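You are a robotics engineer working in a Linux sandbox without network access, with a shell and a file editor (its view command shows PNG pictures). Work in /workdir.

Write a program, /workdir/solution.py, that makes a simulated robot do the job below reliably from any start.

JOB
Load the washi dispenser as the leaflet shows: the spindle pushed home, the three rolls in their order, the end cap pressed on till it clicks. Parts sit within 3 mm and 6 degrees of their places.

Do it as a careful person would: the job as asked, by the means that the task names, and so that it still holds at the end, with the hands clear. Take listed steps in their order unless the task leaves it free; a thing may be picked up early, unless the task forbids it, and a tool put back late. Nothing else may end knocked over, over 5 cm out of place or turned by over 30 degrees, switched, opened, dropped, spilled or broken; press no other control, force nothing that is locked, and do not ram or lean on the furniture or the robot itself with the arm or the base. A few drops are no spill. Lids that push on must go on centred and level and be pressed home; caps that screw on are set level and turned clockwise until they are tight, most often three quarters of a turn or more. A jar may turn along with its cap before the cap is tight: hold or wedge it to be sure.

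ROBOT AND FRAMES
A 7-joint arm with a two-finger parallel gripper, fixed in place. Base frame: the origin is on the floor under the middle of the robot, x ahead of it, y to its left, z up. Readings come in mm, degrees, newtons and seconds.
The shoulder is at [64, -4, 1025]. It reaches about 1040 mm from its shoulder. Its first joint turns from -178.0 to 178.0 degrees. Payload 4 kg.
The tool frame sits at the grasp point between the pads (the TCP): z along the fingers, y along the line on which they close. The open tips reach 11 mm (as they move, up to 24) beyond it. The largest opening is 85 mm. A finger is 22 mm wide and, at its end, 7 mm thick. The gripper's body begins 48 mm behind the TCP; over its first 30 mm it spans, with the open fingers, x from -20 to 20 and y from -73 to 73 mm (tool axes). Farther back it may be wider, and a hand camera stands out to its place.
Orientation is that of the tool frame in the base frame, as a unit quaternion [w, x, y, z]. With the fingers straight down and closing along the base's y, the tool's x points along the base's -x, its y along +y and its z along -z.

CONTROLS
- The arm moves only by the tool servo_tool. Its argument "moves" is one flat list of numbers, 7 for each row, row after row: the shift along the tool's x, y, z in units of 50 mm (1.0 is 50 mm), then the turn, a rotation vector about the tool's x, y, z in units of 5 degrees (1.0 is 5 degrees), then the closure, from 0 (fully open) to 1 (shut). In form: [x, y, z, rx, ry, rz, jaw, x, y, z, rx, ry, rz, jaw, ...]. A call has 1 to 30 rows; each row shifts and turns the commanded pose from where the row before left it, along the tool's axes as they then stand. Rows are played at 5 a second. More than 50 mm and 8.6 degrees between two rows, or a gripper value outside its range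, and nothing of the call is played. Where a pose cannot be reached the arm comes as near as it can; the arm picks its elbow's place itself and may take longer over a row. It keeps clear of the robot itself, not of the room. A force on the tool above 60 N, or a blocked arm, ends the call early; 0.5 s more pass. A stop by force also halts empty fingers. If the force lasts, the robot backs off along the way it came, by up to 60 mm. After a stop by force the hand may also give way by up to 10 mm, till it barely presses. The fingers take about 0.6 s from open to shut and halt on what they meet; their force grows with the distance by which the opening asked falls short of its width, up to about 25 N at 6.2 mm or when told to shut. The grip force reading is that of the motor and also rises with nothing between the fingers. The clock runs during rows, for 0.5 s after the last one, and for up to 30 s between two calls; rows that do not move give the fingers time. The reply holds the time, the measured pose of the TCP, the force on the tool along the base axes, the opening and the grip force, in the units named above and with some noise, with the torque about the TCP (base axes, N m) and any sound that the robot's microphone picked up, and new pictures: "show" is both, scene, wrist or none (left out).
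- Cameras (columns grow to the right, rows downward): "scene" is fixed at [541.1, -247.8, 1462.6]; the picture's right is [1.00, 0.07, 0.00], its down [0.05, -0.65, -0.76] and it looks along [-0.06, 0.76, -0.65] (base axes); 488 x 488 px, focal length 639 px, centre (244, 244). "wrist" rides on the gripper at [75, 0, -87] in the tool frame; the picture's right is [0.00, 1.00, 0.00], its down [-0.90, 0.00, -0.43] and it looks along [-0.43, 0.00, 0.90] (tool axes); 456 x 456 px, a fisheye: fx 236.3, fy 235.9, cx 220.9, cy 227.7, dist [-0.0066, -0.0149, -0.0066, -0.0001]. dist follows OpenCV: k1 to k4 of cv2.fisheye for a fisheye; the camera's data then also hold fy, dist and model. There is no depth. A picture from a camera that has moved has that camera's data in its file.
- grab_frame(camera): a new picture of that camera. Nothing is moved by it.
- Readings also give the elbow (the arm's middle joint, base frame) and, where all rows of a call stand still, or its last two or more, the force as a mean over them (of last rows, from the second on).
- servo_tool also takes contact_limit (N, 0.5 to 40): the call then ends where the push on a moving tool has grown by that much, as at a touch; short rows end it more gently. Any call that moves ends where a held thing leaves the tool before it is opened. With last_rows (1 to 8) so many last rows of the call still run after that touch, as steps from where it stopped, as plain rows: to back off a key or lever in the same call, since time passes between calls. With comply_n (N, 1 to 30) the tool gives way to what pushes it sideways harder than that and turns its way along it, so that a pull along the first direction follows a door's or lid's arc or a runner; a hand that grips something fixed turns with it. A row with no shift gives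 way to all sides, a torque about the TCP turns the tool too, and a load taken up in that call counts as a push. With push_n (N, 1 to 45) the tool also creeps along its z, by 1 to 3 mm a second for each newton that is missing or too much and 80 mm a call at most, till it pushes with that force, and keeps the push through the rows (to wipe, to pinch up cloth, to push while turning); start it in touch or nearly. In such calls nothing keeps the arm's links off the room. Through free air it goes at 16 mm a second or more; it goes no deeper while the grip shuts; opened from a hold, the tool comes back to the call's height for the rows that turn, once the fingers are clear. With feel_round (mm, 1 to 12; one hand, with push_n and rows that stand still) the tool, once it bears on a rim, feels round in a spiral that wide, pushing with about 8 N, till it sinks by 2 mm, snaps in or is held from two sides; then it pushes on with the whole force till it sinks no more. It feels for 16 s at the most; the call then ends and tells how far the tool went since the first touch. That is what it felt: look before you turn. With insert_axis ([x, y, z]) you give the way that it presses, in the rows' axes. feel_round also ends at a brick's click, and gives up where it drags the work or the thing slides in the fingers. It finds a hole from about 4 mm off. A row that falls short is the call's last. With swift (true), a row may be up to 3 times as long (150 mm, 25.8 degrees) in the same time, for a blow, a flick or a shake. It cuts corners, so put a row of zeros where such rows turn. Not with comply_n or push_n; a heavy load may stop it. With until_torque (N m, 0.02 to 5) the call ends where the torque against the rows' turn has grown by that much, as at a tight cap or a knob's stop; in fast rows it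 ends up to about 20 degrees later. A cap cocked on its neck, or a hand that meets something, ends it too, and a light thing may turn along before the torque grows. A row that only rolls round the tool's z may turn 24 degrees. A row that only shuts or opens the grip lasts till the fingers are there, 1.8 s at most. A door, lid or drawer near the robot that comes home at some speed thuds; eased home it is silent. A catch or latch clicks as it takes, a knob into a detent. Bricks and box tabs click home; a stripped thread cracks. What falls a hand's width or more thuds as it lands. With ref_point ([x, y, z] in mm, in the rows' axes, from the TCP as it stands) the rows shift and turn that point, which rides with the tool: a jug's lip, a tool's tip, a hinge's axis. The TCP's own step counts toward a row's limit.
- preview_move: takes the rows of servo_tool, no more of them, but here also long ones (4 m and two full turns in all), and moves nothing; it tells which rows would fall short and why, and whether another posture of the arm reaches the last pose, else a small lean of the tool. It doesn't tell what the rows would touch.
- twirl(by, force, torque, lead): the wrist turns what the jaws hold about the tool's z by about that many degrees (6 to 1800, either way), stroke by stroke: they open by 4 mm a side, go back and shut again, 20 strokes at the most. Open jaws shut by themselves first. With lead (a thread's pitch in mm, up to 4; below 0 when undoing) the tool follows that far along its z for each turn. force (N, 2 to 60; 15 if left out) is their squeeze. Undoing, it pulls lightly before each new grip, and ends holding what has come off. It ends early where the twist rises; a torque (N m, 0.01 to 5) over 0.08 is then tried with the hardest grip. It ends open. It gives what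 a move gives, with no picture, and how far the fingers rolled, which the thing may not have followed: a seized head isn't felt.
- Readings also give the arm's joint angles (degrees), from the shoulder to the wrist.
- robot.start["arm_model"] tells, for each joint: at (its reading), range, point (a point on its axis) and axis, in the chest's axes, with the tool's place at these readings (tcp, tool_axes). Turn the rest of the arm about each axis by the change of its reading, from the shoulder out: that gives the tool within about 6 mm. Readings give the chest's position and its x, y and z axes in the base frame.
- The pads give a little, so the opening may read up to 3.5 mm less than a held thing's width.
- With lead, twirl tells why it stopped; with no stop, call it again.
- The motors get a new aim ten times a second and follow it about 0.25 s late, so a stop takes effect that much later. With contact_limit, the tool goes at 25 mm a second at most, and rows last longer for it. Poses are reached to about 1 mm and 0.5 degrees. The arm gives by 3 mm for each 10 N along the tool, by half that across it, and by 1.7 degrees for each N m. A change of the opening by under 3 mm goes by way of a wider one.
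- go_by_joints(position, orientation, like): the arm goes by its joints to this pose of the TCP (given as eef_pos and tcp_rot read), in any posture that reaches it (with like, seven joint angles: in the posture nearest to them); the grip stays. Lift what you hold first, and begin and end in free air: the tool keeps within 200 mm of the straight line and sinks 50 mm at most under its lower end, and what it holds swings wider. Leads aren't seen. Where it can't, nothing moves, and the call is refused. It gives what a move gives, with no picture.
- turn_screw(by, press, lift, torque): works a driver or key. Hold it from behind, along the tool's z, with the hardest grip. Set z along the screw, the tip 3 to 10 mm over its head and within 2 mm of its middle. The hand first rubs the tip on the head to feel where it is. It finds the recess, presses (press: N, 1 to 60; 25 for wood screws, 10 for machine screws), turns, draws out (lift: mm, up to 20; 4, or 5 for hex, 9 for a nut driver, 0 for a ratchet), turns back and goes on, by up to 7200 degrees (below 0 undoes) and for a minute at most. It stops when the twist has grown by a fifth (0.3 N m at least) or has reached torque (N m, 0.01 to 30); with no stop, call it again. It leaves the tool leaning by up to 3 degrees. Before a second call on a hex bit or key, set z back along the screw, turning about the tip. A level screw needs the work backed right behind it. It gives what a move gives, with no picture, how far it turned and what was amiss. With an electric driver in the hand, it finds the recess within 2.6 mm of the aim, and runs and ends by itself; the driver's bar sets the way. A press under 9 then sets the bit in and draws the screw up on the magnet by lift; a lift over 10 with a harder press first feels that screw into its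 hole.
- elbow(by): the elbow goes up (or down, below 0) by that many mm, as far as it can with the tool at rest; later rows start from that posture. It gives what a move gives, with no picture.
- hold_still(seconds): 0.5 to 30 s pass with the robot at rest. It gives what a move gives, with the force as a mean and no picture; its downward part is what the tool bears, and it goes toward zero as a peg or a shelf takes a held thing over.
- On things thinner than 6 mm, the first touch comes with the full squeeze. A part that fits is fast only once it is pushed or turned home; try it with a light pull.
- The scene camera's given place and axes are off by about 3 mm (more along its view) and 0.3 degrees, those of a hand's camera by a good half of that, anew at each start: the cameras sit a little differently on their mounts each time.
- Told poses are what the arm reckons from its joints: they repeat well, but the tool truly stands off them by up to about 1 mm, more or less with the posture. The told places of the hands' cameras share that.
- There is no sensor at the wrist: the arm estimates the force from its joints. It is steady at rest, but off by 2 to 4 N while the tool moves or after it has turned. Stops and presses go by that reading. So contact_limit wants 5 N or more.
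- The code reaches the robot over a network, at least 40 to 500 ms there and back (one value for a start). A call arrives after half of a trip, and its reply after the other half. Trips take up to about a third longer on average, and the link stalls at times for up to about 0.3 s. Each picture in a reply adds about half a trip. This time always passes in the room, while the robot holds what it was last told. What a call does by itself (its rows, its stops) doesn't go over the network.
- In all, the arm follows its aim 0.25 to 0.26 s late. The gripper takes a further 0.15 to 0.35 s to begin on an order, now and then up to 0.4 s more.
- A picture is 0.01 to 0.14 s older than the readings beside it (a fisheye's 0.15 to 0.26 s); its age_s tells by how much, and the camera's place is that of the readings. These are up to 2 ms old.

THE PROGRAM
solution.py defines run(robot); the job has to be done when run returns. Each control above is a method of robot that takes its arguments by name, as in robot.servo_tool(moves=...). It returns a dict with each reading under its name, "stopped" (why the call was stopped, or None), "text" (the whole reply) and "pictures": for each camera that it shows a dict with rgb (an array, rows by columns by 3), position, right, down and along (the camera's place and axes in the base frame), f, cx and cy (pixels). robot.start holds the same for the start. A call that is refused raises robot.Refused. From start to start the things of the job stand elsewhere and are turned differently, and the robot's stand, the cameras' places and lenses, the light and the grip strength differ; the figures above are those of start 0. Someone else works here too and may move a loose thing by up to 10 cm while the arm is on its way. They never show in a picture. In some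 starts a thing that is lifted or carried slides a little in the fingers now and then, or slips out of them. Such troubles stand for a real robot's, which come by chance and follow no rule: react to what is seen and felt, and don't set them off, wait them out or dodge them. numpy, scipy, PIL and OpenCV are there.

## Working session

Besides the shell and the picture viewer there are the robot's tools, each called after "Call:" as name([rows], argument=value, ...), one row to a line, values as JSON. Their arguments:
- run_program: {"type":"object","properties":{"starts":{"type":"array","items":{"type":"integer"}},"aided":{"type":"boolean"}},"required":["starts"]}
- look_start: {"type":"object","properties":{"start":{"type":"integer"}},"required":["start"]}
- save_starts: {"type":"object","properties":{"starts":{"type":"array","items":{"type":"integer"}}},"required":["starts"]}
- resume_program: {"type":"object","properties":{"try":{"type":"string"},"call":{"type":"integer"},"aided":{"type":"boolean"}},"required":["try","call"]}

Start 0 reads:
time_s: 0.0
eef_pos: [368.7, 339.4, 1019.9]
tcp_rot: [0.0, -0.001, 1.0, 0.0]
force: [0.0, 0.0, 0.0]
wrist_torque: [0.0, 0.0, 0.0]
width: 85.2
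finger_force: 0.1
joint angles: [43.0, 22.1, -6.6, 83.9, 2.6, 74.1, 130.2]
elbow: [179.1, 104.1, 1415.0]
chest position: [0.0, 0.0, 1024.8]
chest axes: [[1.0, 0.0002, 0.0], [-0.0002, 1.0, 0.0], [0.0, 0.0, 1.0]]
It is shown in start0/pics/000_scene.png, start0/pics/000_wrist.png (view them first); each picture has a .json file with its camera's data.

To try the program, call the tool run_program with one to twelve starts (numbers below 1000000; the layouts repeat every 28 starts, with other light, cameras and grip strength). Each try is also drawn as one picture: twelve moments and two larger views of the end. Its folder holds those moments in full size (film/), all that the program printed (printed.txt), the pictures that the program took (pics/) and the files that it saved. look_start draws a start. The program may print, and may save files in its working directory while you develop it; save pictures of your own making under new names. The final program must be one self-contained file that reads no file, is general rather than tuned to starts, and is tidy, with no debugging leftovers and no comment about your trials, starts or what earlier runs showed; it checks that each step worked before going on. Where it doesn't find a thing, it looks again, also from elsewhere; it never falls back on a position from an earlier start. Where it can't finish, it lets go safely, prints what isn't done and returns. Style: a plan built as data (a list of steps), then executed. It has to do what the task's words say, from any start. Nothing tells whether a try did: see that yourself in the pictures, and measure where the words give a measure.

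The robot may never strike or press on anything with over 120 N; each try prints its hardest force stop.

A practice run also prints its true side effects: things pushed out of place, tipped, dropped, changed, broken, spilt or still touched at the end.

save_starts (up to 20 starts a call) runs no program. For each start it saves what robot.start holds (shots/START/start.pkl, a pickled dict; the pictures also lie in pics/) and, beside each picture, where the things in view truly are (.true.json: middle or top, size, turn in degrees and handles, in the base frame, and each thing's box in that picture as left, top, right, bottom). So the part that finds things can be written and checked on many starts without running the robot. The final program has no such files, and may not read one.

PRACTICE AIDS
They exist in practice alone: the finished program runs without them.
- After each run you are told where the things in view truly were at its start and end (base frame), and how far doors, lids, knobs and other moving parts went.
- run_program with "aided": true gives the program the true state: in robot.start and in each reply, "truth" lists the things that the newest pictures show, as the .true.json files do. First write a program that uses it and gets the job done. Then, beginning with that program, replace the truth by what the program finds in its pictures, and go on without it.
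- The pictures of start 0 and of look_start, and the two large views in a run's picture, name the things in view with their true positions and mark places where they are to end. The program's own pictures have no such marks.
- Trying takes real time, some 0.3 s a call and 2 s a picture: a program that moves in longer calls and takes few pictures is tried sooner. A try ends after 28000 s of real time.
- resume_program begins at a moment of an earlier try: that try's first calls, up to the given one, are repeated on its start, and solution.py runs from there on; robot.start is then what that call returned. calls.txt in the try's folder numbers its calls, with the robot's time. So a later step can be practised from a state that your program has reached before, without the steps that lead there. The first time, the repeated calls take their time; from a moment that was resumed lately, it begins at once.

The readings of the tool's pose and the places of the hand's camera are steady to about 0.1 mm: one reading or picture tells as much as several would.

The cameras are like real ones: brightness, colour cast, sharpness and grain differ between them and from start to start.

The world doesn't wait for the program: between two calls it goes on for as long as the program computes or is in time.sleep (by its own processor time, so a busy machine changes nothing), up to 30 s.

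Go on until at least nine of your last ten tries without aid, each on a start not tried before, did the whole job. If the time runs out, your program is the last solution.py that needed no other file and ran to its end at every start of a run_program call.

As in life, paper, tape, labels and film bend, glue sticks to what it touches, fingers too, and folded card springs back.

```bash
cd /workdir; ls -laR . | head -50; cat start0/pics/*.json; nproc; free -g
```

```text
.:
total 16
drwxr-xr-x  4 agent agent 4096 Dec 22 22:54 .
drwxr-xr-x 22 root  root  4096 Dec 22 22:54 ..
drwxr-xr-x  2 agent agent 4096 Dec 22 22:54 pics
drwxr-xr-x  3 agent agent 4096 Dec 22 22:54 start0

./pics:
total 8
drwxr-xr-x 2 agent agent 4096 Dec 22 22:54 .
drwxr-xr-x 4 agent agent 4096 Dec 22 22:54 ..

./start0:
total 12
drwxr-xr-x 3 agent agent 4096 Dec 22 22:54 .
drwxr-xr-x 4 agent agent 4096 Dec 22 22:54 ..
drwxr-xr-x 2 agent agent 4096 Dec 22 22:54 pics

./start0/pics:
total 756
drwxr-xr-x 2 agent agent   4096 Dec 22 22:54 .
drwxr-xr-x 3 agent agent   4096 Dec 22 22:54 ..
-rw-r--r-- 1 agent agent    195 Jan  1  1970 000_scene.json
-rw-r--r-- 1 agent agent 438947 Jan  1  1970 000_scene.png
-rw-r--r-- 1 agent agent    273 Jan  1  1970 000_wrist.json
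-rw-r--r-- 1 agent agent 312056 Jan  1  1970 000_wrist.png
{"position": [541.1, -247.8, 1462.6], "right": [0.9972, 0.0747, 0.0], "down": [0.0484, -0.6458, -0.762], "along": [-0.0569, 0.7598, -0.6476], "f": 639.3, "cx": 244.0, "cy": 244.0, "age_s": 0.047}{"position": [293.3, 338.9, 1107.8], "right": [-0.0004, 1.0, 0.0012], "down": [0.9024, -0.0002, 0.4309], "along": [0.4309, 0.0012, -0.9024], "f": 236.3, "cx": 220.9, "cy": 227.7, "fy": 235.9, "dist": [-0.0066, -0.0149, -0.0066, -0.0001], "model": "fisheye", "age_s": 0.223}2
               total        used        free      shared  buff/cache   available
Mem:               3           0           3           0           0           3
Swap:              0           0           0
```

View /workdir/start0/pics/000_scene.png

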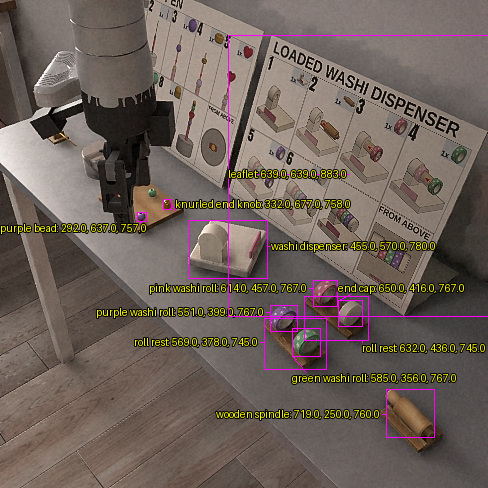

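View /workdir/start0/pics/000_wrist.png

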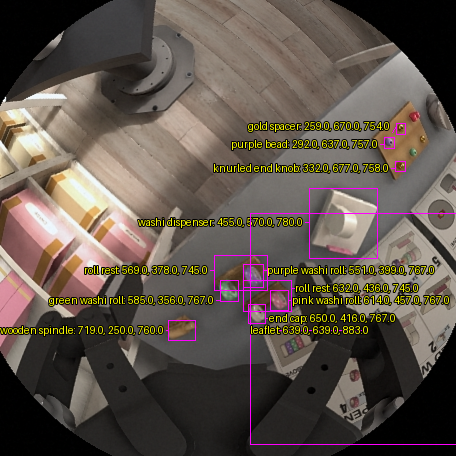

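Call:
save_starts(starts=[0,1,2,3,4,5,6,7,8,9,10,11,12,13,14,15,16,17,18,19])

```text
shots/0: start.pkl, pics/000_scene.true.json, pics/000_wrist.true.json
shots/1: start.pkl, pics/000_scene.true.json, pics/000_wrist.true.json
shots/2: start.pkl, pics/000_scene.true.json, pics/000_wrist.true.json
shots/3: start.pkl, pics/000_scene.true.json, pics/000_wrist.true.json
shots/4: start.pkl, pics/000_scene.true.json, pics/000_wrist.true.json
shots/5: start.pkl, pics/000_scene.true.json, pics/000_wrist.true.json
shots/6: start.pkl, pics/000_scene.true.json, pics/000_wrist.true.json
shots/7: start.pkl, pics/000_scene.true.json, pics/000_wrist.true.json
shots/8: start.pkl, pics/000_scene.true.json, pics/000_wrist.true.json
shots/9: start.pkl, pics/000_scene.true.json, pics/000_wrist.true.json
shots/10: start.pkl, pics/000_scene.true.json, pics/000_wrist.true.json
shots/11: start.pkl, pics/000_scene.true.json, pics/000_wrist.true.json
shots/12: start.pkl, pics/000_scene.true.json, pics/000_wrist.true.json
shots/13: start.pkl, pics/000_scene.true.json, pics/000_wrist.true.json
shots/14: start.pkl, pics/000_scene.true.json, pics/000_wrist.true.json
shots/15: start.pkl, pics/000_scene.true.json, pics/000_wrist.true.json
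shots/16: start.pkl, pics/000_scene.true.json, pics/000_wrist.true.json
shots/17: start.pkl, pics/000_scene.true.json, pics/000_wrist.true.json
shots/18: start.pkl, pics/000_scene.true.json, pics/000_wrist.true.json
shots/19: start.pkl, pics/000_scene.true.json, pics/000_wrist.true.json
```

Call:
save_starts(starts=[20,21,22,23,24,25,26,27])

```text
shots/20: start.pkl, pics/000_scene.true.json, pics/000_wrist.true.json
shots/21: start.pkl, pics/000_scene.true.json, pics/000_wrist.true.json
shots/22: start.pkl, pics/000_scene.true.json, pics/000_wrist.true.json
shots/23: start.pkl, pics/000_scene.true.json, pics/000_wrist.true.json
shots/24: start.pkl, pics/000_scene.true.json, pics/000_wrist.true.json
shots/25: start.pkl, pics/000_scene.true.json, pics/000_wrist.true.json
shots/26: start.pkl, pics/000_scene.true.json, pics/000_wrist.true.json
shots/27: start.pkl, pics/000_scene.true.json, pics/000_wrist.true.json
```

```bash
cd /workdir; ls -R shots/0; cat shots/0/pics/000_scene.true.json; echo; cat shots/0/pics/000_wrist.true.json; python3 -c "
import pickle
d=pickle.load(open('shots/0/start.pkl','rb'))
for k,v in d.items():
    if k=='pictures':
        for c,p in v.items(): print(c,{a:(b if a!='rgb' else b.shape) for a,b in p.items()})
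    else: print(k,v)
"; python3 -V; pip list 2>/dev/null
```

```text
shots/0:
pics
start.pkl

shots/0/pics:
000_scene.json
000_scene.png
000_scene.true.json
000_wrist.json
000_wrist.png
000_wrist.true.json
{"time_s": 0.0, "things": [{"name": "washi dispenser", "centre": [455.0, 570.0, 780.0], "size": [110.0, 105.0, 80.0], "yaw": 76.0, "tilt": 0, "foot_top_z": [740.0, 820.0], "box": [189, 220, 267, 278]}, {"name": "wooden spindle", "centre": [719.0, 250.0, 760.0], "size": [24.0, 24.0, 76.0], "yaw": 37.0, "tilt": 90, "foot_top_z": [747.0, 773.0], "box": [386, 389, 434, 437]}, {"name": "pink washi roll", "centre": [614.0, 457.0, 767.0], "size": [38.0, 38.0, 15.0], "yaw": -137.0, "tilt": 90, "foot_top_z": [747.0, 787.0], "box": [313, 280, 337, 306]}, {"name": "green washi roll", "centre": [585.0, 356.0, 767.0], "size": [38.0, 38.0, 15.0], "yaw": 38.0, "tilt": 90, "foot_top_z": [747.0, 787.0], "box": [292, 328, 320, 356]}, {"name": "purple washi roll", "centre": [551.0, 399.0, 767.0], "size": [38.0, 38.0, 15.0], "yaw": 38.0, "tilt": 90, "foot_top_z": [747.0, 787.0], "box": [270, 305, 297, 331]}, {"name": "end cap", "centre": [650.0, 416.0, 767.0], "size": [38.0, 38.0, 15.0], "yaw": 43.0, "tilt": 90, "foot_top_z": [747.0, 787.0], "box": [338, 300, 362, 326]}, {"name": "roll rest", "centre": [569.0, 378.0, 745.0], "size": [95.0, 44.0, 11.0], "yaw": -52.0, "tilt": 0, "foot_top_z": [740.0, 751.0], "box": [264, 318, 326, 369]}, {"name": "roll rest", "centre": [632.0, 436.0, 745.0], "size": [95.0, 44.0, 11.0], "yaw": -47.0, "tilt": 0, "foot_top_z": [740.0, 751.0], "box": [304, 296, 368, 340]}, {"name": "purple bead", "centre": [292.0, 637.0, 757.0], "size": [16.0, 16.0, 14.0], "yaw": -45.0, "tilt": 0, "foot_top_z": [750.0, 764.0], "box": [137, 212, 146, 221]}, {"name": "knurled end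 knob", "centre": [332.0, 677.0, 758.0], "size": [14.0, 14.0, 16.0], "yaw": -135.0, "tilt": 0, "foot_top_z": [750.0, 766.0], "box": [163, 199, 171, 209]}, {"name": "leaflet", "centre": [639.0, 639.0, 883.0], "size": [420.0, 145.0, 287.0], "yaw": -45.0, "tilt": 0, "foot_top_z": [740.0, 1027.0], "box": [228, 35, 488, 316]}, {"name": "gold spacer", "centre": [259.0, 670.0, 754.0], "size": [14.0, 14.0, 8.0], "yaw": -45.0, "tilt": 0, "foot_top_z": [750.0, 758.0]}]}
{"time_s": 0.0, "things": [{"name": "washi dispenser", "centre": [455.0, 570.0, 780.0], "size": [110.0, 105.0, 80.0], "yaw": 76.0, "tilt": 0, "foot_top_z": [740.0, 820.0], "box": [309, 188, 377, 258]}, {"name": "wooden spindle", "centre": [719.0, 250.0, 760.0], "size": [24.0, 24.0, 76.0], "yaw": 37.0, "tilt": 90, "foot_top_z": [747.0, 773.0], "box": [168, 320, 195, 340]}, {"name": "pink washi roll", "centre": [614.0, 457.0, 767.0], "size": [38.0, 38.0, 15.0], "yaw": -137.0, "tilt": 90, "foot_top_z": [747.0, 787.0], "box": [270, 290, 288, 310]}, {"name": "green washi roll", "centre": [585.0, 356.0, 767.0], "size": [38.0, 38.0, 15.0], "yaw": 38.0, "tilt": 90, "foot_top_z": [747.0, 787.0], "box": [220, 280, 238, 301]}, {"name": "purple washi roll", "centre": [551.0, 399.0, 767.0], "size": [38.0, 38.0, 15.0], "yaw": 38.0, "tilt": 90, "foot_top_z": [747.0, 787.0], "box": [243, 264, 263, 287]}, {"name": "end cap", "centre": [650.0, 416.0, 767.0], "size": [38.0, 38.0, 15.0], "yaw": 43.0, "tilt": 90, "foot_top_z": [747.0, 787.0], "box": [248, 304, 265, 323]}, {"name": "roll rest", "centre": [569.0, 378.0, 745.0], "size": [95.0, 44.0, 11.0], "yaw": -52.0, "tilt": 0, "foot_top_z": [740.0, 751.0], "box": [214, 255, 267, 290]}, {"name": "roll rest", "centre": [632.0, 436.0, 745.0], "size": [95.0, 44.0, 11.0], "yaw": -47.0, "tilt":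 0, "foot_top_z": [740.0, 751.0], "box": [243, 280, 291, 311]}, {"name": "purple bead", "centre": [292.0, 637.0, 757.0], "size": [16.0, 16.0, 14.0], "yaw": -45.0, "tilt": 0, "foot_top_z": [750.0, 764.0], "box": [384, 137, 394, 148]}, {"name": "knurled end knob", "centre": [332.0, 677.0, 758.0], "size": [14.0, 14.0, 16.0], "yaw": -135.0, "tilt": 0, "foot_top_z": [750.0, 766.0], "box": [395, 161, 405, 171]}, {"name": "leaflet", "centre": [639.0, 639.0, 883.0], "size": [420.0, 145.0, 287.0], "yaw": -45.0, "tilt": 0, "foot_top_z": [740.0, 1027.0], "box": [250, 213, 476, 444]}, {"name": "gold spacer", "centre": [259.0, 670.0, 754.0], "size": [14.0, 14.0, 8.0], "yaw": -45.0, "tilt": 0, "foot_top_z": [750.0, 758.0], "box": [396, 123, 405, 134]}]}stopped None
text time_s: 0.0
eef_pos: [368.7, 339.4, 1019.9]
tcp_rot: [0.0, -0.001, 1.0, 0.0]
force: [0.0, 0.0, 0.0]
wrist_torque: [0.0, 0.0, 0.0]
width: 85.2
finger_force: 0.1
joint angles: [43.0, 22.1, -6.6, 83.9, 2.6, 74.1, 130.2]
elbow: [179.1, 104.1, 1415.0]
chest position: [0.0, 0.0, 1024.8]
chest axes: [[1.0, 0.0002, 0.0], [-0.0002, 1.0, 0.0], [0.0, 0.0, 1.0]]
time_s 0.0
eef_pos [368.7, 339.4, 1019.9]
tcp_rot [0.0, -0.001, 1.0, 0.0]
force [0.0, 0.0, 0.0]
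wrist_torque [0.0, 0.0, 0.0]
width 85.2
finger_force 0.1
joint angles [43.0, 22.1, -6.6, 83.9, 2.6, 74.1, 130.2]
elbow [179.1, 104.1, 1415.0]
chest position [0.0, 0.0, 1024.8]
chest axes [[1.0, 0.0002, 0.0], [-0.0002, 1.0, 0.0], [0.0, 0.0, 1.0]]
scene {'position': array([ 541.1, -247.8, 1462.6]), 'right': array([0.9972, 0.0747, 0.    ]), 'down': array([ 0.0484, -0.6458, -0.762 ]), 'along': array([-0.0569,  0.7598, -0.6476]), 'f': 639.3, 'cx': 244.0, 'cy': 244.0, 'age_s': 0.047, 'rgb': (488, 488, 3)}
wrist {'position': array([ 293.3,  338.9, 1107.8]), 'right': array([-4.0e-04,  1.0e+00,  1.2e-03]), 'down': array([ 9.024e-01, -2.000e-04,  4.309e-01]), 'along': array([ 0.4309,  0.0012, -0.9024]), 'f': 236.3, 'cx': 220.9, 'cy': 227.7, 'fy': 235.9, 'dist': array([-0.0066, -0.0149, -0.0066, -0.0001]), 'model': 'fisheye', 'age_s': 0.223, 'rgb': (456, 456, 3)}
arm_model {'at': [43.02, 22.08, -6.65, 83.9, 2.59, 74.14, 130.16], 'range': [[-175.0, 175.0], [-126.0, 126.0], [-175.0, 175.0], [2.0, 145.0], [-175.0, 175.0], [-117.0, 117.0], [-175.0, 175.0]], 'point': [[60.0, 0.0, -128.4], [63.7, -3.9, 0.0], [125.8, 45.4, 195.0], [178.8, 103.5, 390.2], [303.2, 261.0, 333.6], [368.7, 339.0, 304.7], [368.7, 339.2, 137.3]], 'axis': [[0.0, 0.0, 1.0], [-0.6822, 0.7311, 0.0], [-0.2748, -0.2564, -0.9267], [-0.7561, 0.6531, 0.0435], [-0.6199, -0.7358, 0.2728], [-0.7648, 0.6443, 0.0], [-0.0004, -0.0004, 1.0]], 'slides': [False, False, False, False, False, False, False], 'tcp': [368.7, 339.3, -4.8], 'tool_axes': [[-1.0, -0.0008, -0.0004], [-0.0008, 1.0, 0.0004], [0.0004, 0.0004, -1.0]]}
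Python 3.13.15
```

```bash
cd /workdir; mkdir -p v; python3 -c "
from PIL import Image
for n,rng in enumerate([range(0,9),range(9,18),range(18,27)]):
    W=Image.new('RGB',(488*3,488*3))
    for i,s in enumerate(rng):
        W.paste(Image.open(f'shots/{s}/pics/000_scene.png'),(488*(i%3),488*(i//3)))
    W.save(f'v/m{n}.png')
Image.open('shots/0/pics/000_scene.png').resize((1464,1464),Image.LANCZOS).save('v/a.png')
"
```

```text
(no output)
```

View /workdir/v/a.png

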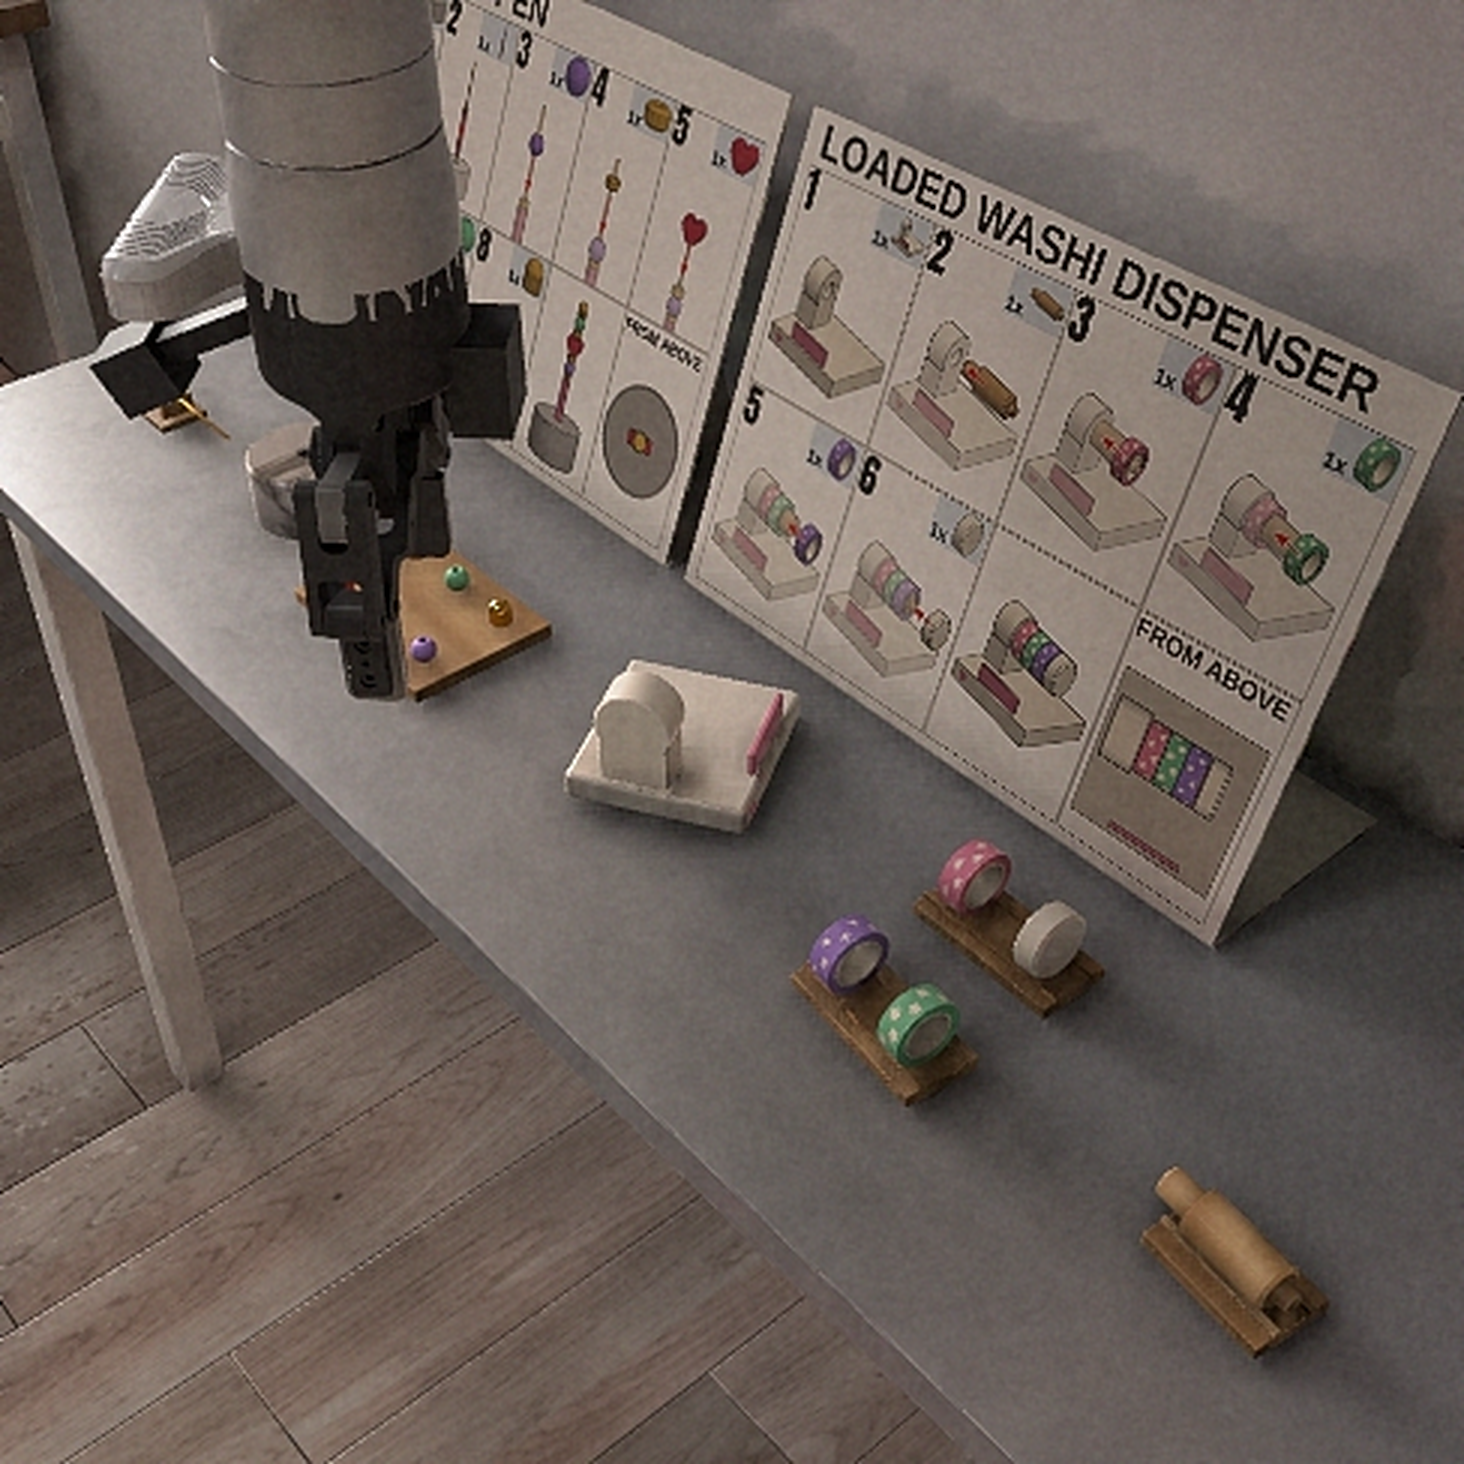

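View /workdir/v/m0.png

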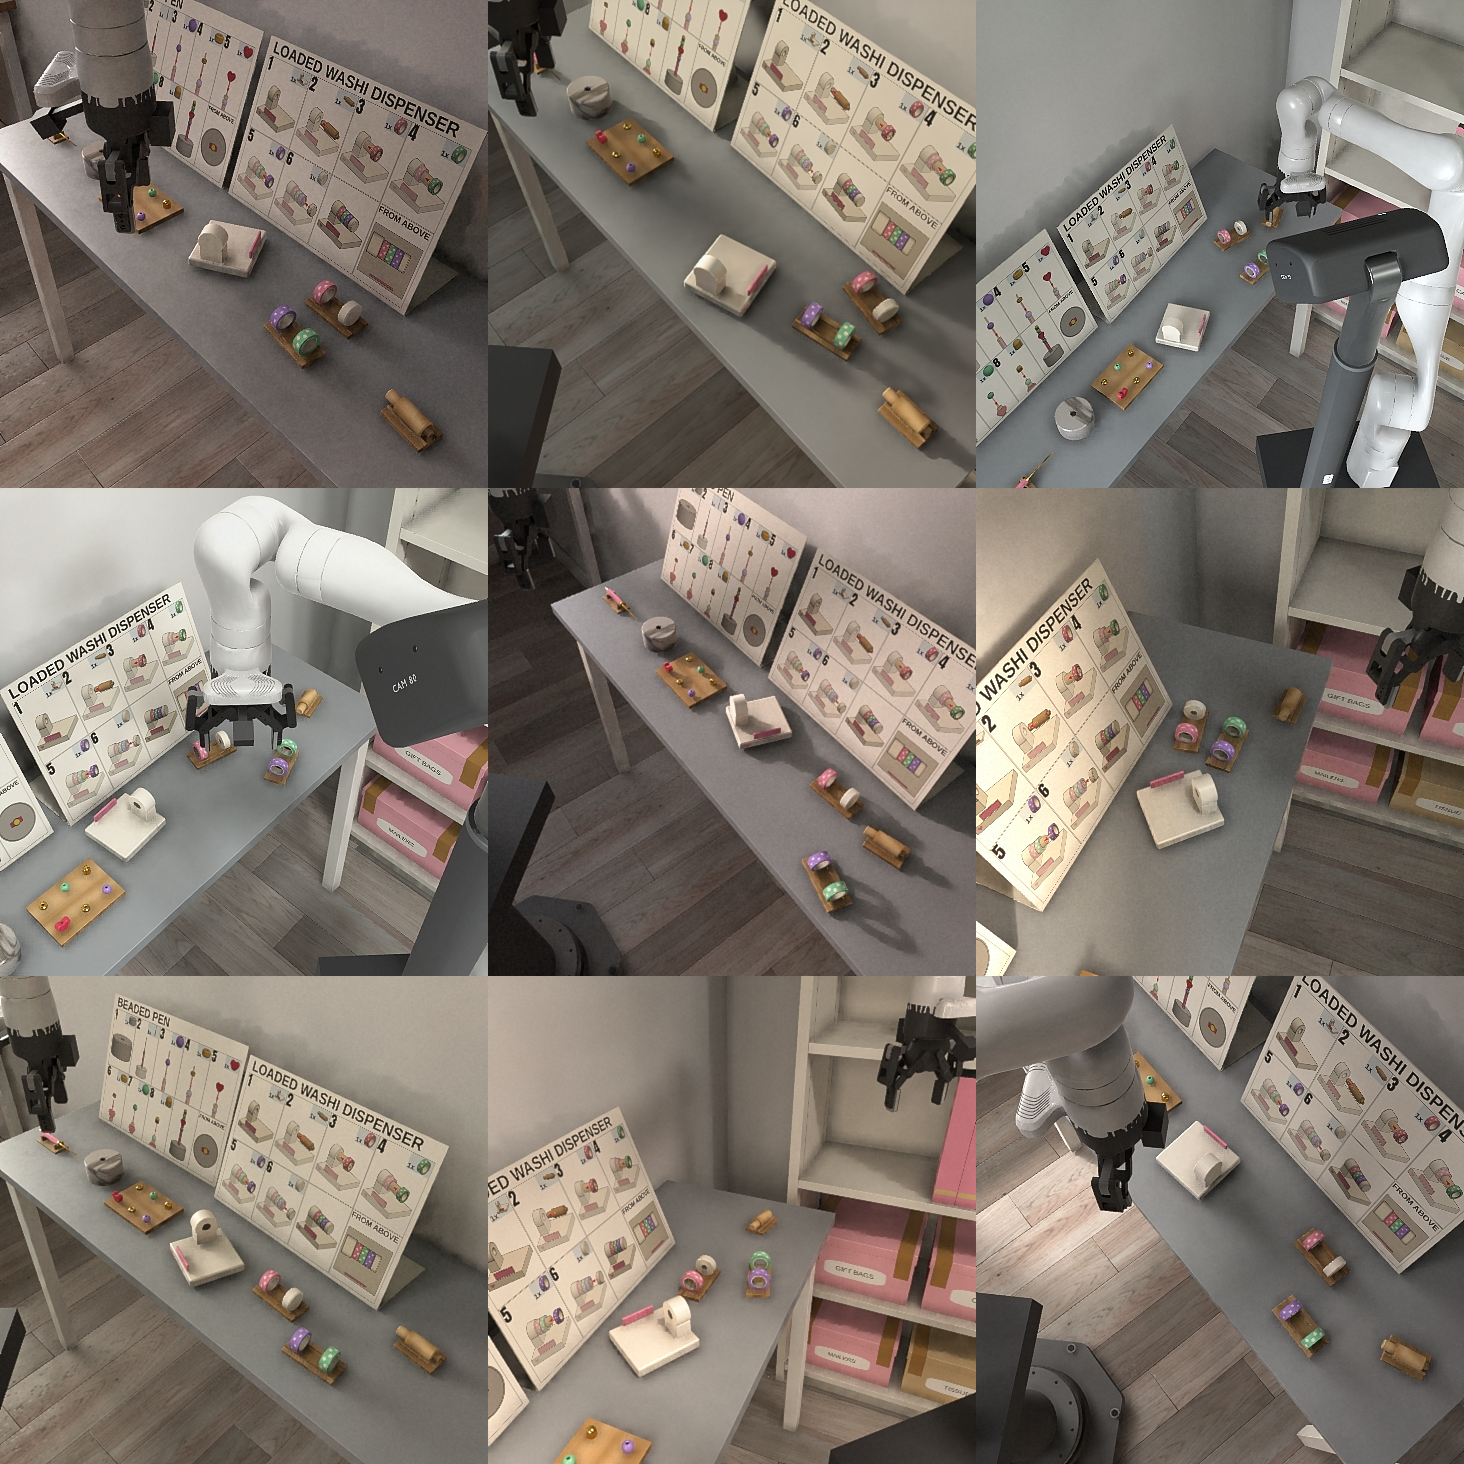

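View /workdir/v/m1.png

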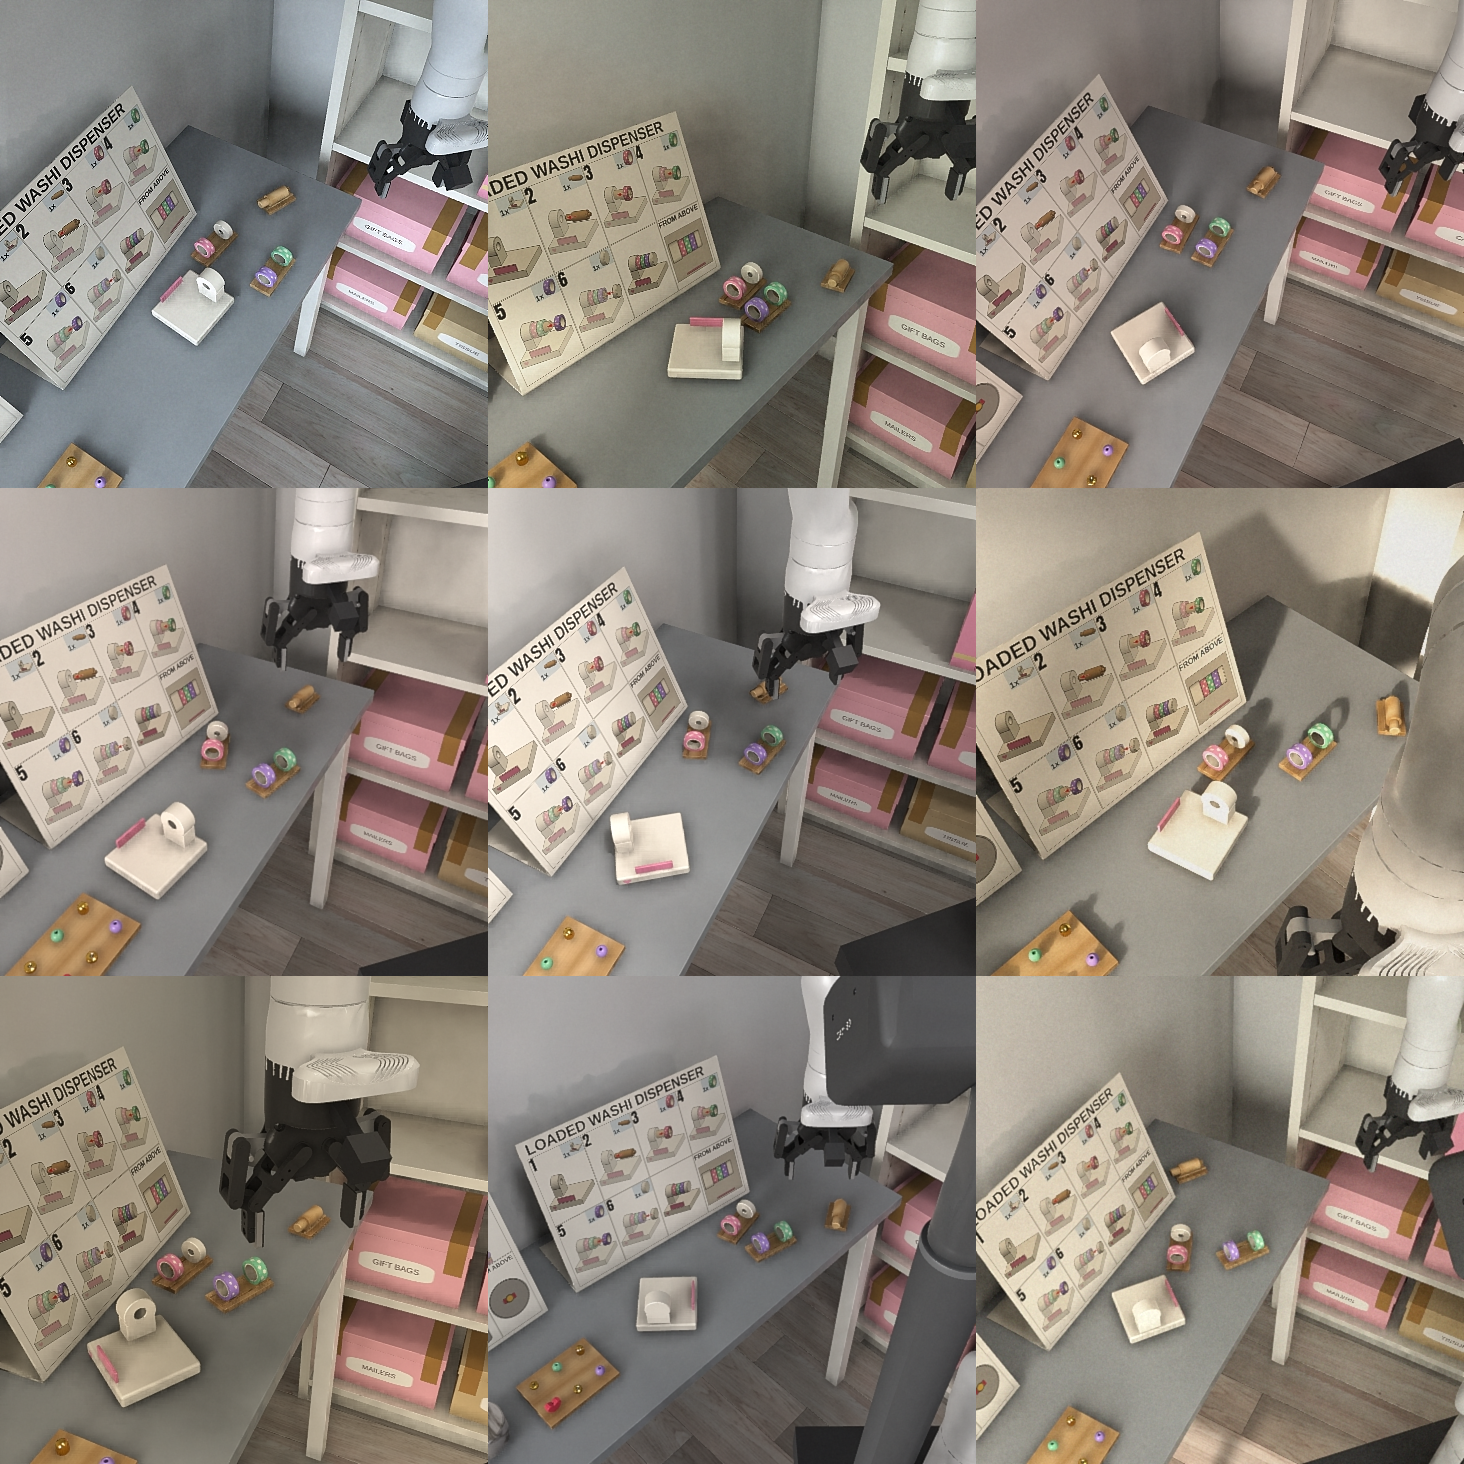

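View /workdir/v/m2.png

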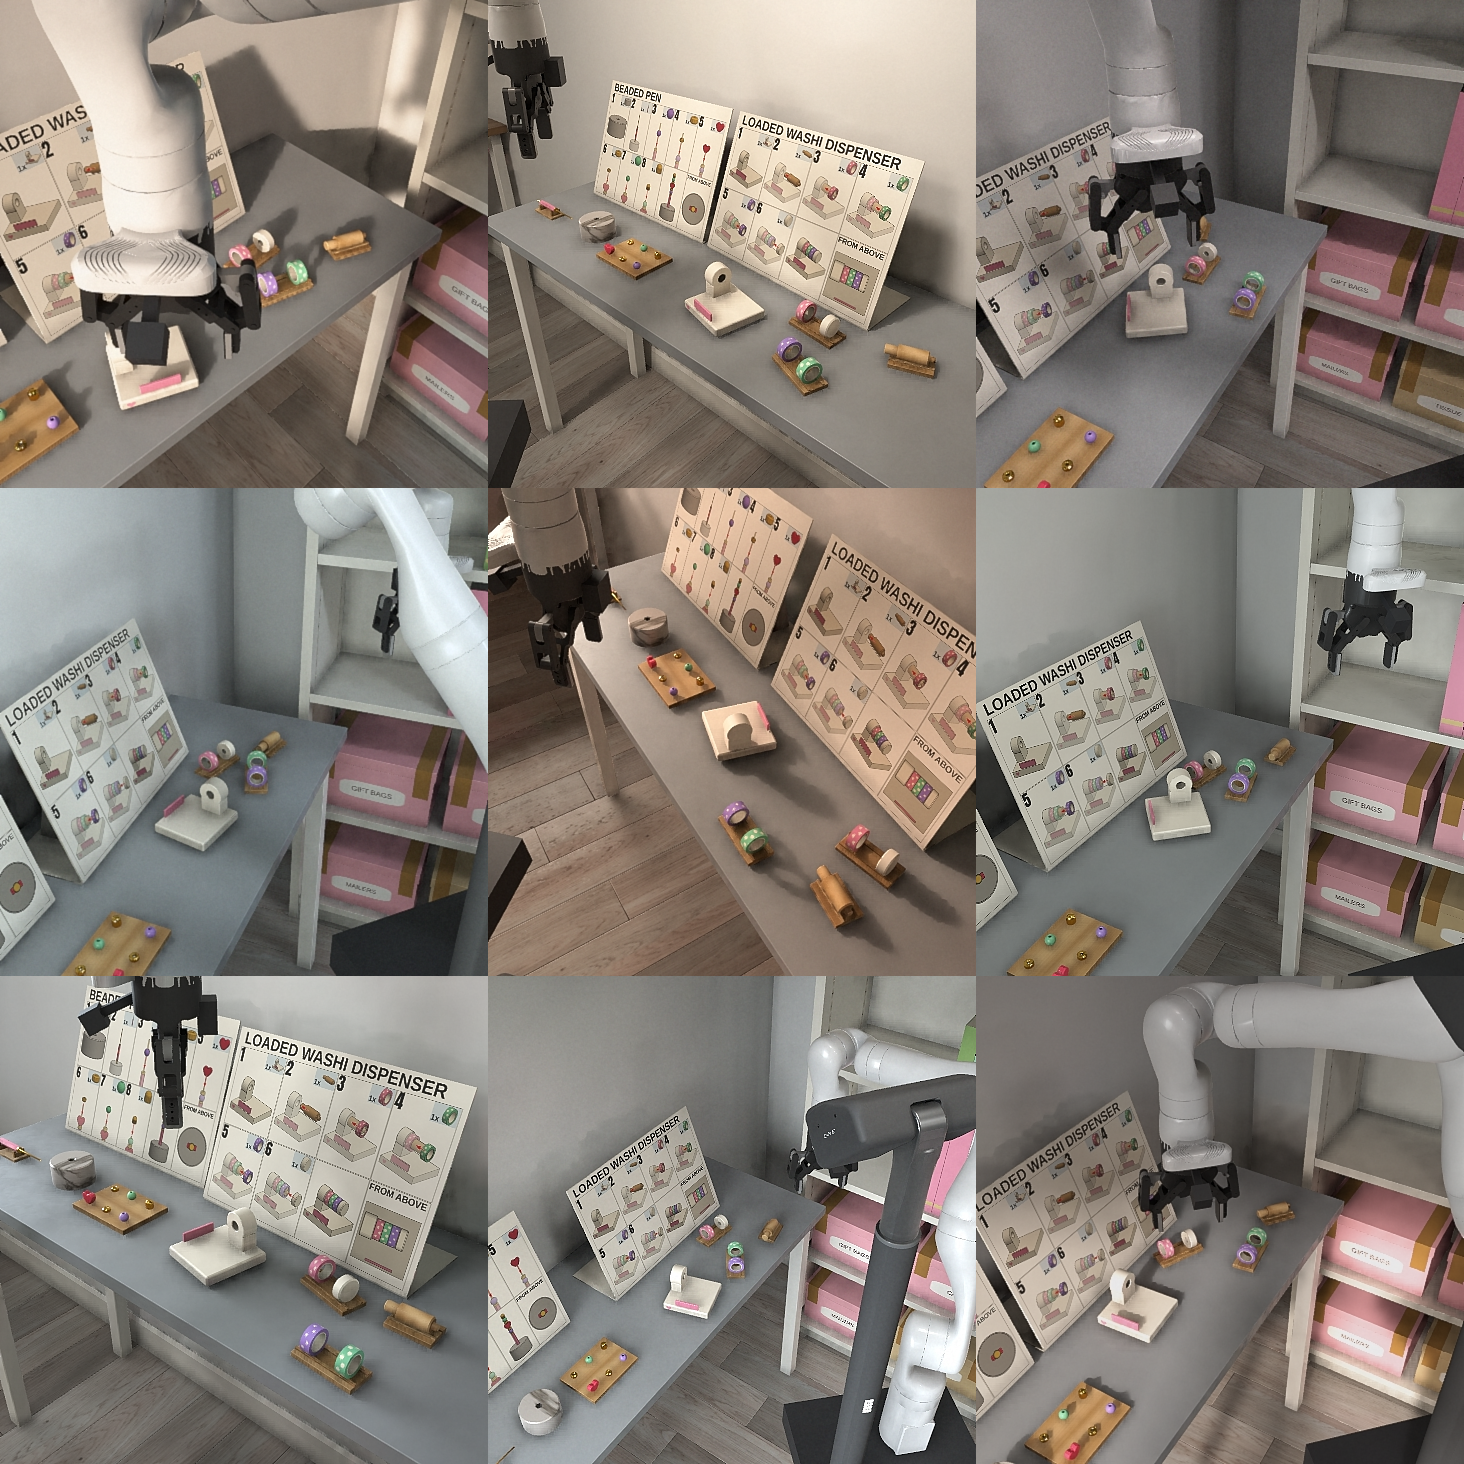

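```bash
cd /workdir; python3 -c "
import json,pickle,numpy as np
for s in range(28):
    T={}
    for c in ['scene','wrist']:
        for t in json.load(open(f'shots/{s}/pics/000_{c}.true.json'))['things']:
            T[(t['name'],tuple(t['centre']))]=t
    d=pickle.load(open(f'shots/{s}/start.pkl','rb'))
    o=f'{s} eef{d[\"eef_pos\"]} sh{d[\"chest position\"][2]} '
    for n in ['washi dispenser','wooden spindle','pink washi roll','green washi roll','purple washi roll','end cap','leaflet']:
        for k,t in T.items():
            if k[0]==n: o+=' | %s %d,%d,%d y%d'%(n[:3],*t['centre'],t['yaw'])
    print(o)
"; python3 -c "
import numpy,scipy,cv2,PIL;print(numpy.__version__,scipy.__version__,cv2.__version__)
import matplotlib"
```

```text
0 eef[368.7, 339.4, 1019.9] sh1024.8  | was 455,570,780 y76 | woo 719,250,760 y37 | pin 614,457,767 y-137 | gre 585,356,767 y38 | pur 551,399,767 y38 | end 650,416,767 y43 | lea 639,639,883 y-45
1 eef[162.2, 430.2, 1055.3] sh1024.9  | was 413,361,780 y63 | woo 668,153,760 y45 | pin 618,350,767 y-146 | gre 585,257,767 y58 | pur 539,287,767 y58 | end 647,304,767 y34
2 eef[542.2, 77.8, 1011.8] sh1024.9  | was 460,337,780 y-23 | woo 781,50,760 y62 | pin 717,195,767 y-151 | gre 628,102,767 y40 | pur 593,144,767 y40 | end 741,146,767 y28 | lea 704,421,883 y-42
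3 eef[314.8, 335.2, 1098.0] sh1024.7  | was 427,545,780 y141 | woo 741,174,760 y59 | pin 597,408,767 y-148 | gre 597,230,767 y66 | pur 546,252,767 y66 | end 624,360,767 y31
4 eef[161.0, 430.8, 1063.6] sh1024.9  | was 547,407,780 y24 | woo 791,166,760 y60 | pin 689,276,767 y-130 | gre 708,64,767 y29 | pur 681,112,767 y29 | end 730,239,767 y50
5 eef[452.5, 80.8, 1065.7] sh1024.9  | was 603,325,780 y87 | woo 713,63,760 y40 | pin 723,260,767 y-127 | gre 700,180,767 y42 | pur 663,221,767 y42 | end 766,226,767 y53
6 eef[247.6, 387.5, 1021.9] sh1025.0  | was 483,323,780 y-67 | woo 820,111,760 y40 | pin 595,243,767 y-138 | gre 675,80,767 y47 | pur 635,117,767 y47 | end 630,201,767 y41 | lea 399,738,883 y-45
7 eef[467.2, -92.4, 1077.9] sh1024.8  | was 438,378,780 y104 | woo 694,68,760 y35 | pin 536,280,767 y-135 | gre 544,140,767 y62 | pur 496,165,767 y62 | end 573,240,767 y44
8 eef[355.1, 328.8, 1075.2] sh1024.9  | was 406,490,780 y142 | woo 770,187,760 y68 | pin 616,357,767 y-136 | gre 624,197,767 y43 | pur 586,237,767 y43 | end 652,317,767 y44 | lea 667,522,883 y-45
9 eef[543.0, 27.9, 992.9] sh1024.8  | was 550,379,780 y130 | woo 757,169,760 y22 | pin 661,335,767 y-141 | gre 607,198,767 y43 | pur 570,238,767 y43 | end 694,291,767 y39
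10 eef[458.6, 28.0, 1035.2] sh1024.9  | was 505,293,780 y82 | woo 675,41,760 y57 | pin 638,235,767 y-128 | gre 615,168,767 y46 | pur 576,206,767 y46 | end 680,200,767 y51
11 eef[481.1, -165.6, 993.7] sh1024.8  | was 478,278,780 y15 | woo 745,-37,760 y37 | pin 669,182,767 y-132 | gre 655,91,767 y43 | pur 618,131,767 y43 | end 709,144,767 y48
12 eef[484.7, 169.9, 991.3] sh1025.0  | was 400,428,780 y129 | woo 716,84,760 y38 | pin 590,299,767 y-110 | gre 530,185,767 y31 | pur 502,232,767 y31 | end 641,278,767 y69 | lea 648,464,883 y-50
13 eef[422.8, 180.7, 1003.1] sh1024.9  | was 398,432,780 y-97 | woo 685,122,760 y22 | pin 580,307,767 y-113 | gre 547,167,767 y36 | pur 514,212,767 y36 | end 630,284,767 y67 | lea 600,489,883 y-45
14 eef[172.6, 334.3, 1091.9] sh1024.9  | was 512,471,780 y150 | woo 728,153,760 y83 | pin 636,445,767 y-128 | gre 677,279,767 y47 | pur 637,316,767 y47 | end 679,410,767 y52
15 eef[276.4, 367.9, 1014.6] sh1024.7  | was 435,496,780 y-168 | woo 647,161,760 y34 | pin 586,418,767 y-144 | gre 534,305,767 y21 | pur 515,357,767 y21 | end 616,373,767 y35 | lea 650,529,883 y-42
16 eef[424.1, 177.5, 1044.6] sh1024.7  | was 399,429,780 y1 | woo 617,97,760 y75 | pin 577,314,767 y-122 | gre 560,212,767 y34 | pur 529,258,767 y34 | end 623,284,767 y58 | lea 619,483,883 y-50
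17 eef[458.0, -42.3, 1057.8] sh1024.8  | was 509,368,780 y6 | woo 833,207,760 y11 | pin 600,288,767 y-110 | gre 589,134,767 y10 | pur 579,188,767 y10 | end 651,268,767 y70
18 eef[262.0, 341.4, 1020.4] sh1024.9  | was 426,422,780 y-66 | woo 696,132,760 y25 | pin 639,310,767 y-130 | gre 608,217,767 y31 | pur 579,264,767 y31 | end 680,272,767 y49
19 eef[186.1, 420.6, 1070.7] sh1024.9  | was 466,418,780 y-58 | woo 756,269,760 y65 | pin 610,380,767 y-141 | gre 590,230,767 y25 | pur 567,280,767 y25 | end 643,336,767 y38
20 eef[388.5, 341.8, 1010.9] sh1024.7  | was 561,324,780 y170 | woo 807,176,760 y64 | pin 654,225,767 y-130 | gre 573,134,767 y53 | pur 529,167,767 y53 | end 695,189,767 y50 | lea 672,451,883 y-46
21 eef[444.6, -73.9, 1040.4] sh1024.9  | was 481,311,780 y125 | woo 668,84,760 y34 | pin 635,231,767 y-149 | gre 599,142,767 y66 | pur 549,164,767 y66 | end 662,183,767 y30
22 eef[262.0, 333.0, 1024.0] sh1025.0  | was 430,505,780 y120 | woo 633,232,760 y38 | pin 654,320,767 y-122 | gre 508,280,767 y43 | pur 471,320,767 y43 | end 700,290,767 y58
23 eef[453.1, 79.1, 1069.1] sh1024.7  | was 575,355,780 y176 | woo 722,95,760 y43 | pin 685,293,767 y-148 | gre 662,192,767 y57 | pur 616,222,767 y57 | end 713,246,767 y32
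24 eef[465.8, 209.2, 1038.5] sh1024.9  | was 513,315,780 y-147 | woo 765,138,760 y46 | pin 663,243,767 y-151 | gre 664,52,767 y41 | pur 628,93,767 y41 | end 688,194,767 y29 | lea 688,401,883 y-48
25 eef[476.5, 76.8, 1049.0] sh1024.7  | was 483,359,780 y-118 | woo 671,129,760 y55 | pin 679,295,767 y-140 | gre 604,234,767 y81 | pur 550,243,767 y81 | end 713,251,767 y39
26 eef[407.5, 334.9, 1018.7] sh1024.7  | was 493,419,780 y-131 | woo 706,88,760 y9 | pin 633,340,767 y-159 | gre 620,154,767 y53 | pur 576,187,767 y53 | end 651,288,767 y20 | lea 647,494,883 y-45
27 eef[384.1, 355.7, 1010.5] sh1024.7  | was 497,385,780 y-120 | woo 631,109,760 y42 | pin 692,242,767 y-133 | gre 587,248,767 y13 | pur 575,302,767 y13 | end 732,203,767 y47 | lea 686,445,883 y-45
2.3.5 1.16.1 4.12.0Traceback (most recent call last):
  File "<string>", line 3, in <module>
    import matplotlib
ModuleNotFoundError: No module named 'matplotlib'
```

```bash
mkdir -p /workdir/dev; cd /workdir; cat > dev/base.py <<'EOF'
import numpy as np, pickle, time
from scipy.spatial.transform import Rotation as Rot
np.set_printoptions(precision=2, suppress=True, linewidth=200)
def R_of(q): return Rot.from_quat([q[1],q[2],q[3],q[0]]).as_matrix()
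def down(yaw, tilt=0.0):
    """tool x along heading yaw (deg), fingers down; tilt about the tool y"""
    c,s=np.cos(np.radians(yaw)),np.sin(np.radians(yaw))
    R=np.array([[c,s,0],[s,-c,0],[0,0,-1.]])
    return R@Rot.from_euler('y',tilt,degrees=True).as_matrix()
def hv(y): return np.array([np.cos(np.radians(y)),np.sin(np.radians(y)),0.])
Z=np.array([0,0,1.])
class Arm:
    def __init__(s,robot):
        s.r=robot; s.jaw=0.0 if robot.start['width']>80 else 1.0; s.take(robot.start); s.log=[]; s.truth={}
        s.tr(robot.start)
    def tr(s,o):
        t=o.get('truth')
        if t:
            if isinstance(t,dict): t=t.get('things',[])
            for a in t: s.truth[a['name']]=a
    def take(s,o):
        s.o=o; s.p=np.array(o['eef_pos'],float); s.R=R_of(o['tcp_rot']); s.q=np.array(o['joint angles'])
    def call(s,rows,**kw):
        o=s.r.servo_tool(moves=[float(x) for r in rows for x in r],**kw); s.take(o); s.tr(o); return o
    def rows(s,p,R,step=40,astep=8,jaw=None):
        p=np.array(p,float)
        if jaw is not None: s.jaw=jaw
        rv=Rot.from_matrix(s.R.T@R).as_rotvec()
        n=max(1,int(np.ceil(max(np.linalg.norm(p-s.p)/step,np.degrees(np.linalg.norm(rv))/astep))))
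        out=[];Rc=s.R.copy();d=(p-s.p)/n
        for i in range(n):
            out.append([*(Rc.T@d/50),*(np.degrees(rv)/n/5),s.jaw]); Rc=Rc@Rot.from_rotvec(rv/n).as_matrix()
        return out
    def go(s,p,R=None,step=40,astep=8,jaw=None,still=1,**kw):
        R=s.R if R is None else R
        rows=s.rows(p,R,step,astep,jaw)+[[0]*6+[s.jaw]]*still
        while rows:
            o=s.call(rows[:30],**kw); rows=rows[30:]
            if o['stopped']: print('STOP',o['stopped']); break
        return o
    def turn_to(s,p,yaw,tilt=0):
        cur=np.degrees(np.arctan2(s.R[1,1],s.R[0,1]))+90
        d=(yaw-cur+180)%360-180
        az=np.degrees(np.arctan2(p[1],p[0])-np.arctan2(s.p[1],s.p[0]))
        q7=lambda d:s.q[6]+SG*(d-az)
        if abs(q7(d))>172: d-=360*np.sign(d)
        if abs(d)>120:
            s.go((s.p+p)/2,down(cur+d/2),still=0)
        return s.go(p,down(yaw,tilt))
    def snap(s,tag,cam='wrist'):
        o=s.r.grab_frame(camera=cam); s.tr(o)
        pic=o['pictures'][cam] if 'pictures' in o else o[cam]
        s.log.append(dict(tag=tag,cam=cam,pic=pic,p=s.p.copy(),R=s.R.copy(),truth=dict(s.truth),q=s.q.copy(),w=s.o['width']))
        return pic
    def save(s): pickle.dump(s.log,open('log.pkl','wb'))
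SG=1
EOF
cat > dev/e1.py <<'EOF'
def run(robot):
    A=Arm(robot)
    print(type(robot.start['truth']), str(robot.start['truth'])[:500])
    q=A.q.copy()
    o=A.go(A.p,down(200)); print(o['text']); print(A.q-q); print(o.keys())
    global SG
    SG=np.sign((A.q-q)[6])
    d=A.truth['washi dispenser']; c=np.array(d['centre'])
    for yaw in [d['yaw']+90,d['yaw']+180,d['yaw']+270,d['yaw']]:
        A.turn_to(np.array([c[0],c[1],900]),yaw)
        A.go([c[0],c[1],860]); print(A.p,A.q)
        A.snap('disp')
        A.go([c[0],c[1],900])
    for n in ['wooden spindle','end cap','green washi roll']:
        d=A.truth[n]; c=np.array(d['centre'])
        for yaw in [d['yaw']+90,d['yaw']+180,d['yaw']+270]:
            A.turn_to(np.array([c[0],c[1],880]),yaw)
            A.go([c[0],c[1],820]); print(A.p,A.q)
            A.snap(n)
            A.go([c[0],c[1],880])
    A.save()
EOF
cat dev/base.py dev/e1.py > solution.py
```

```text
(no output)
```

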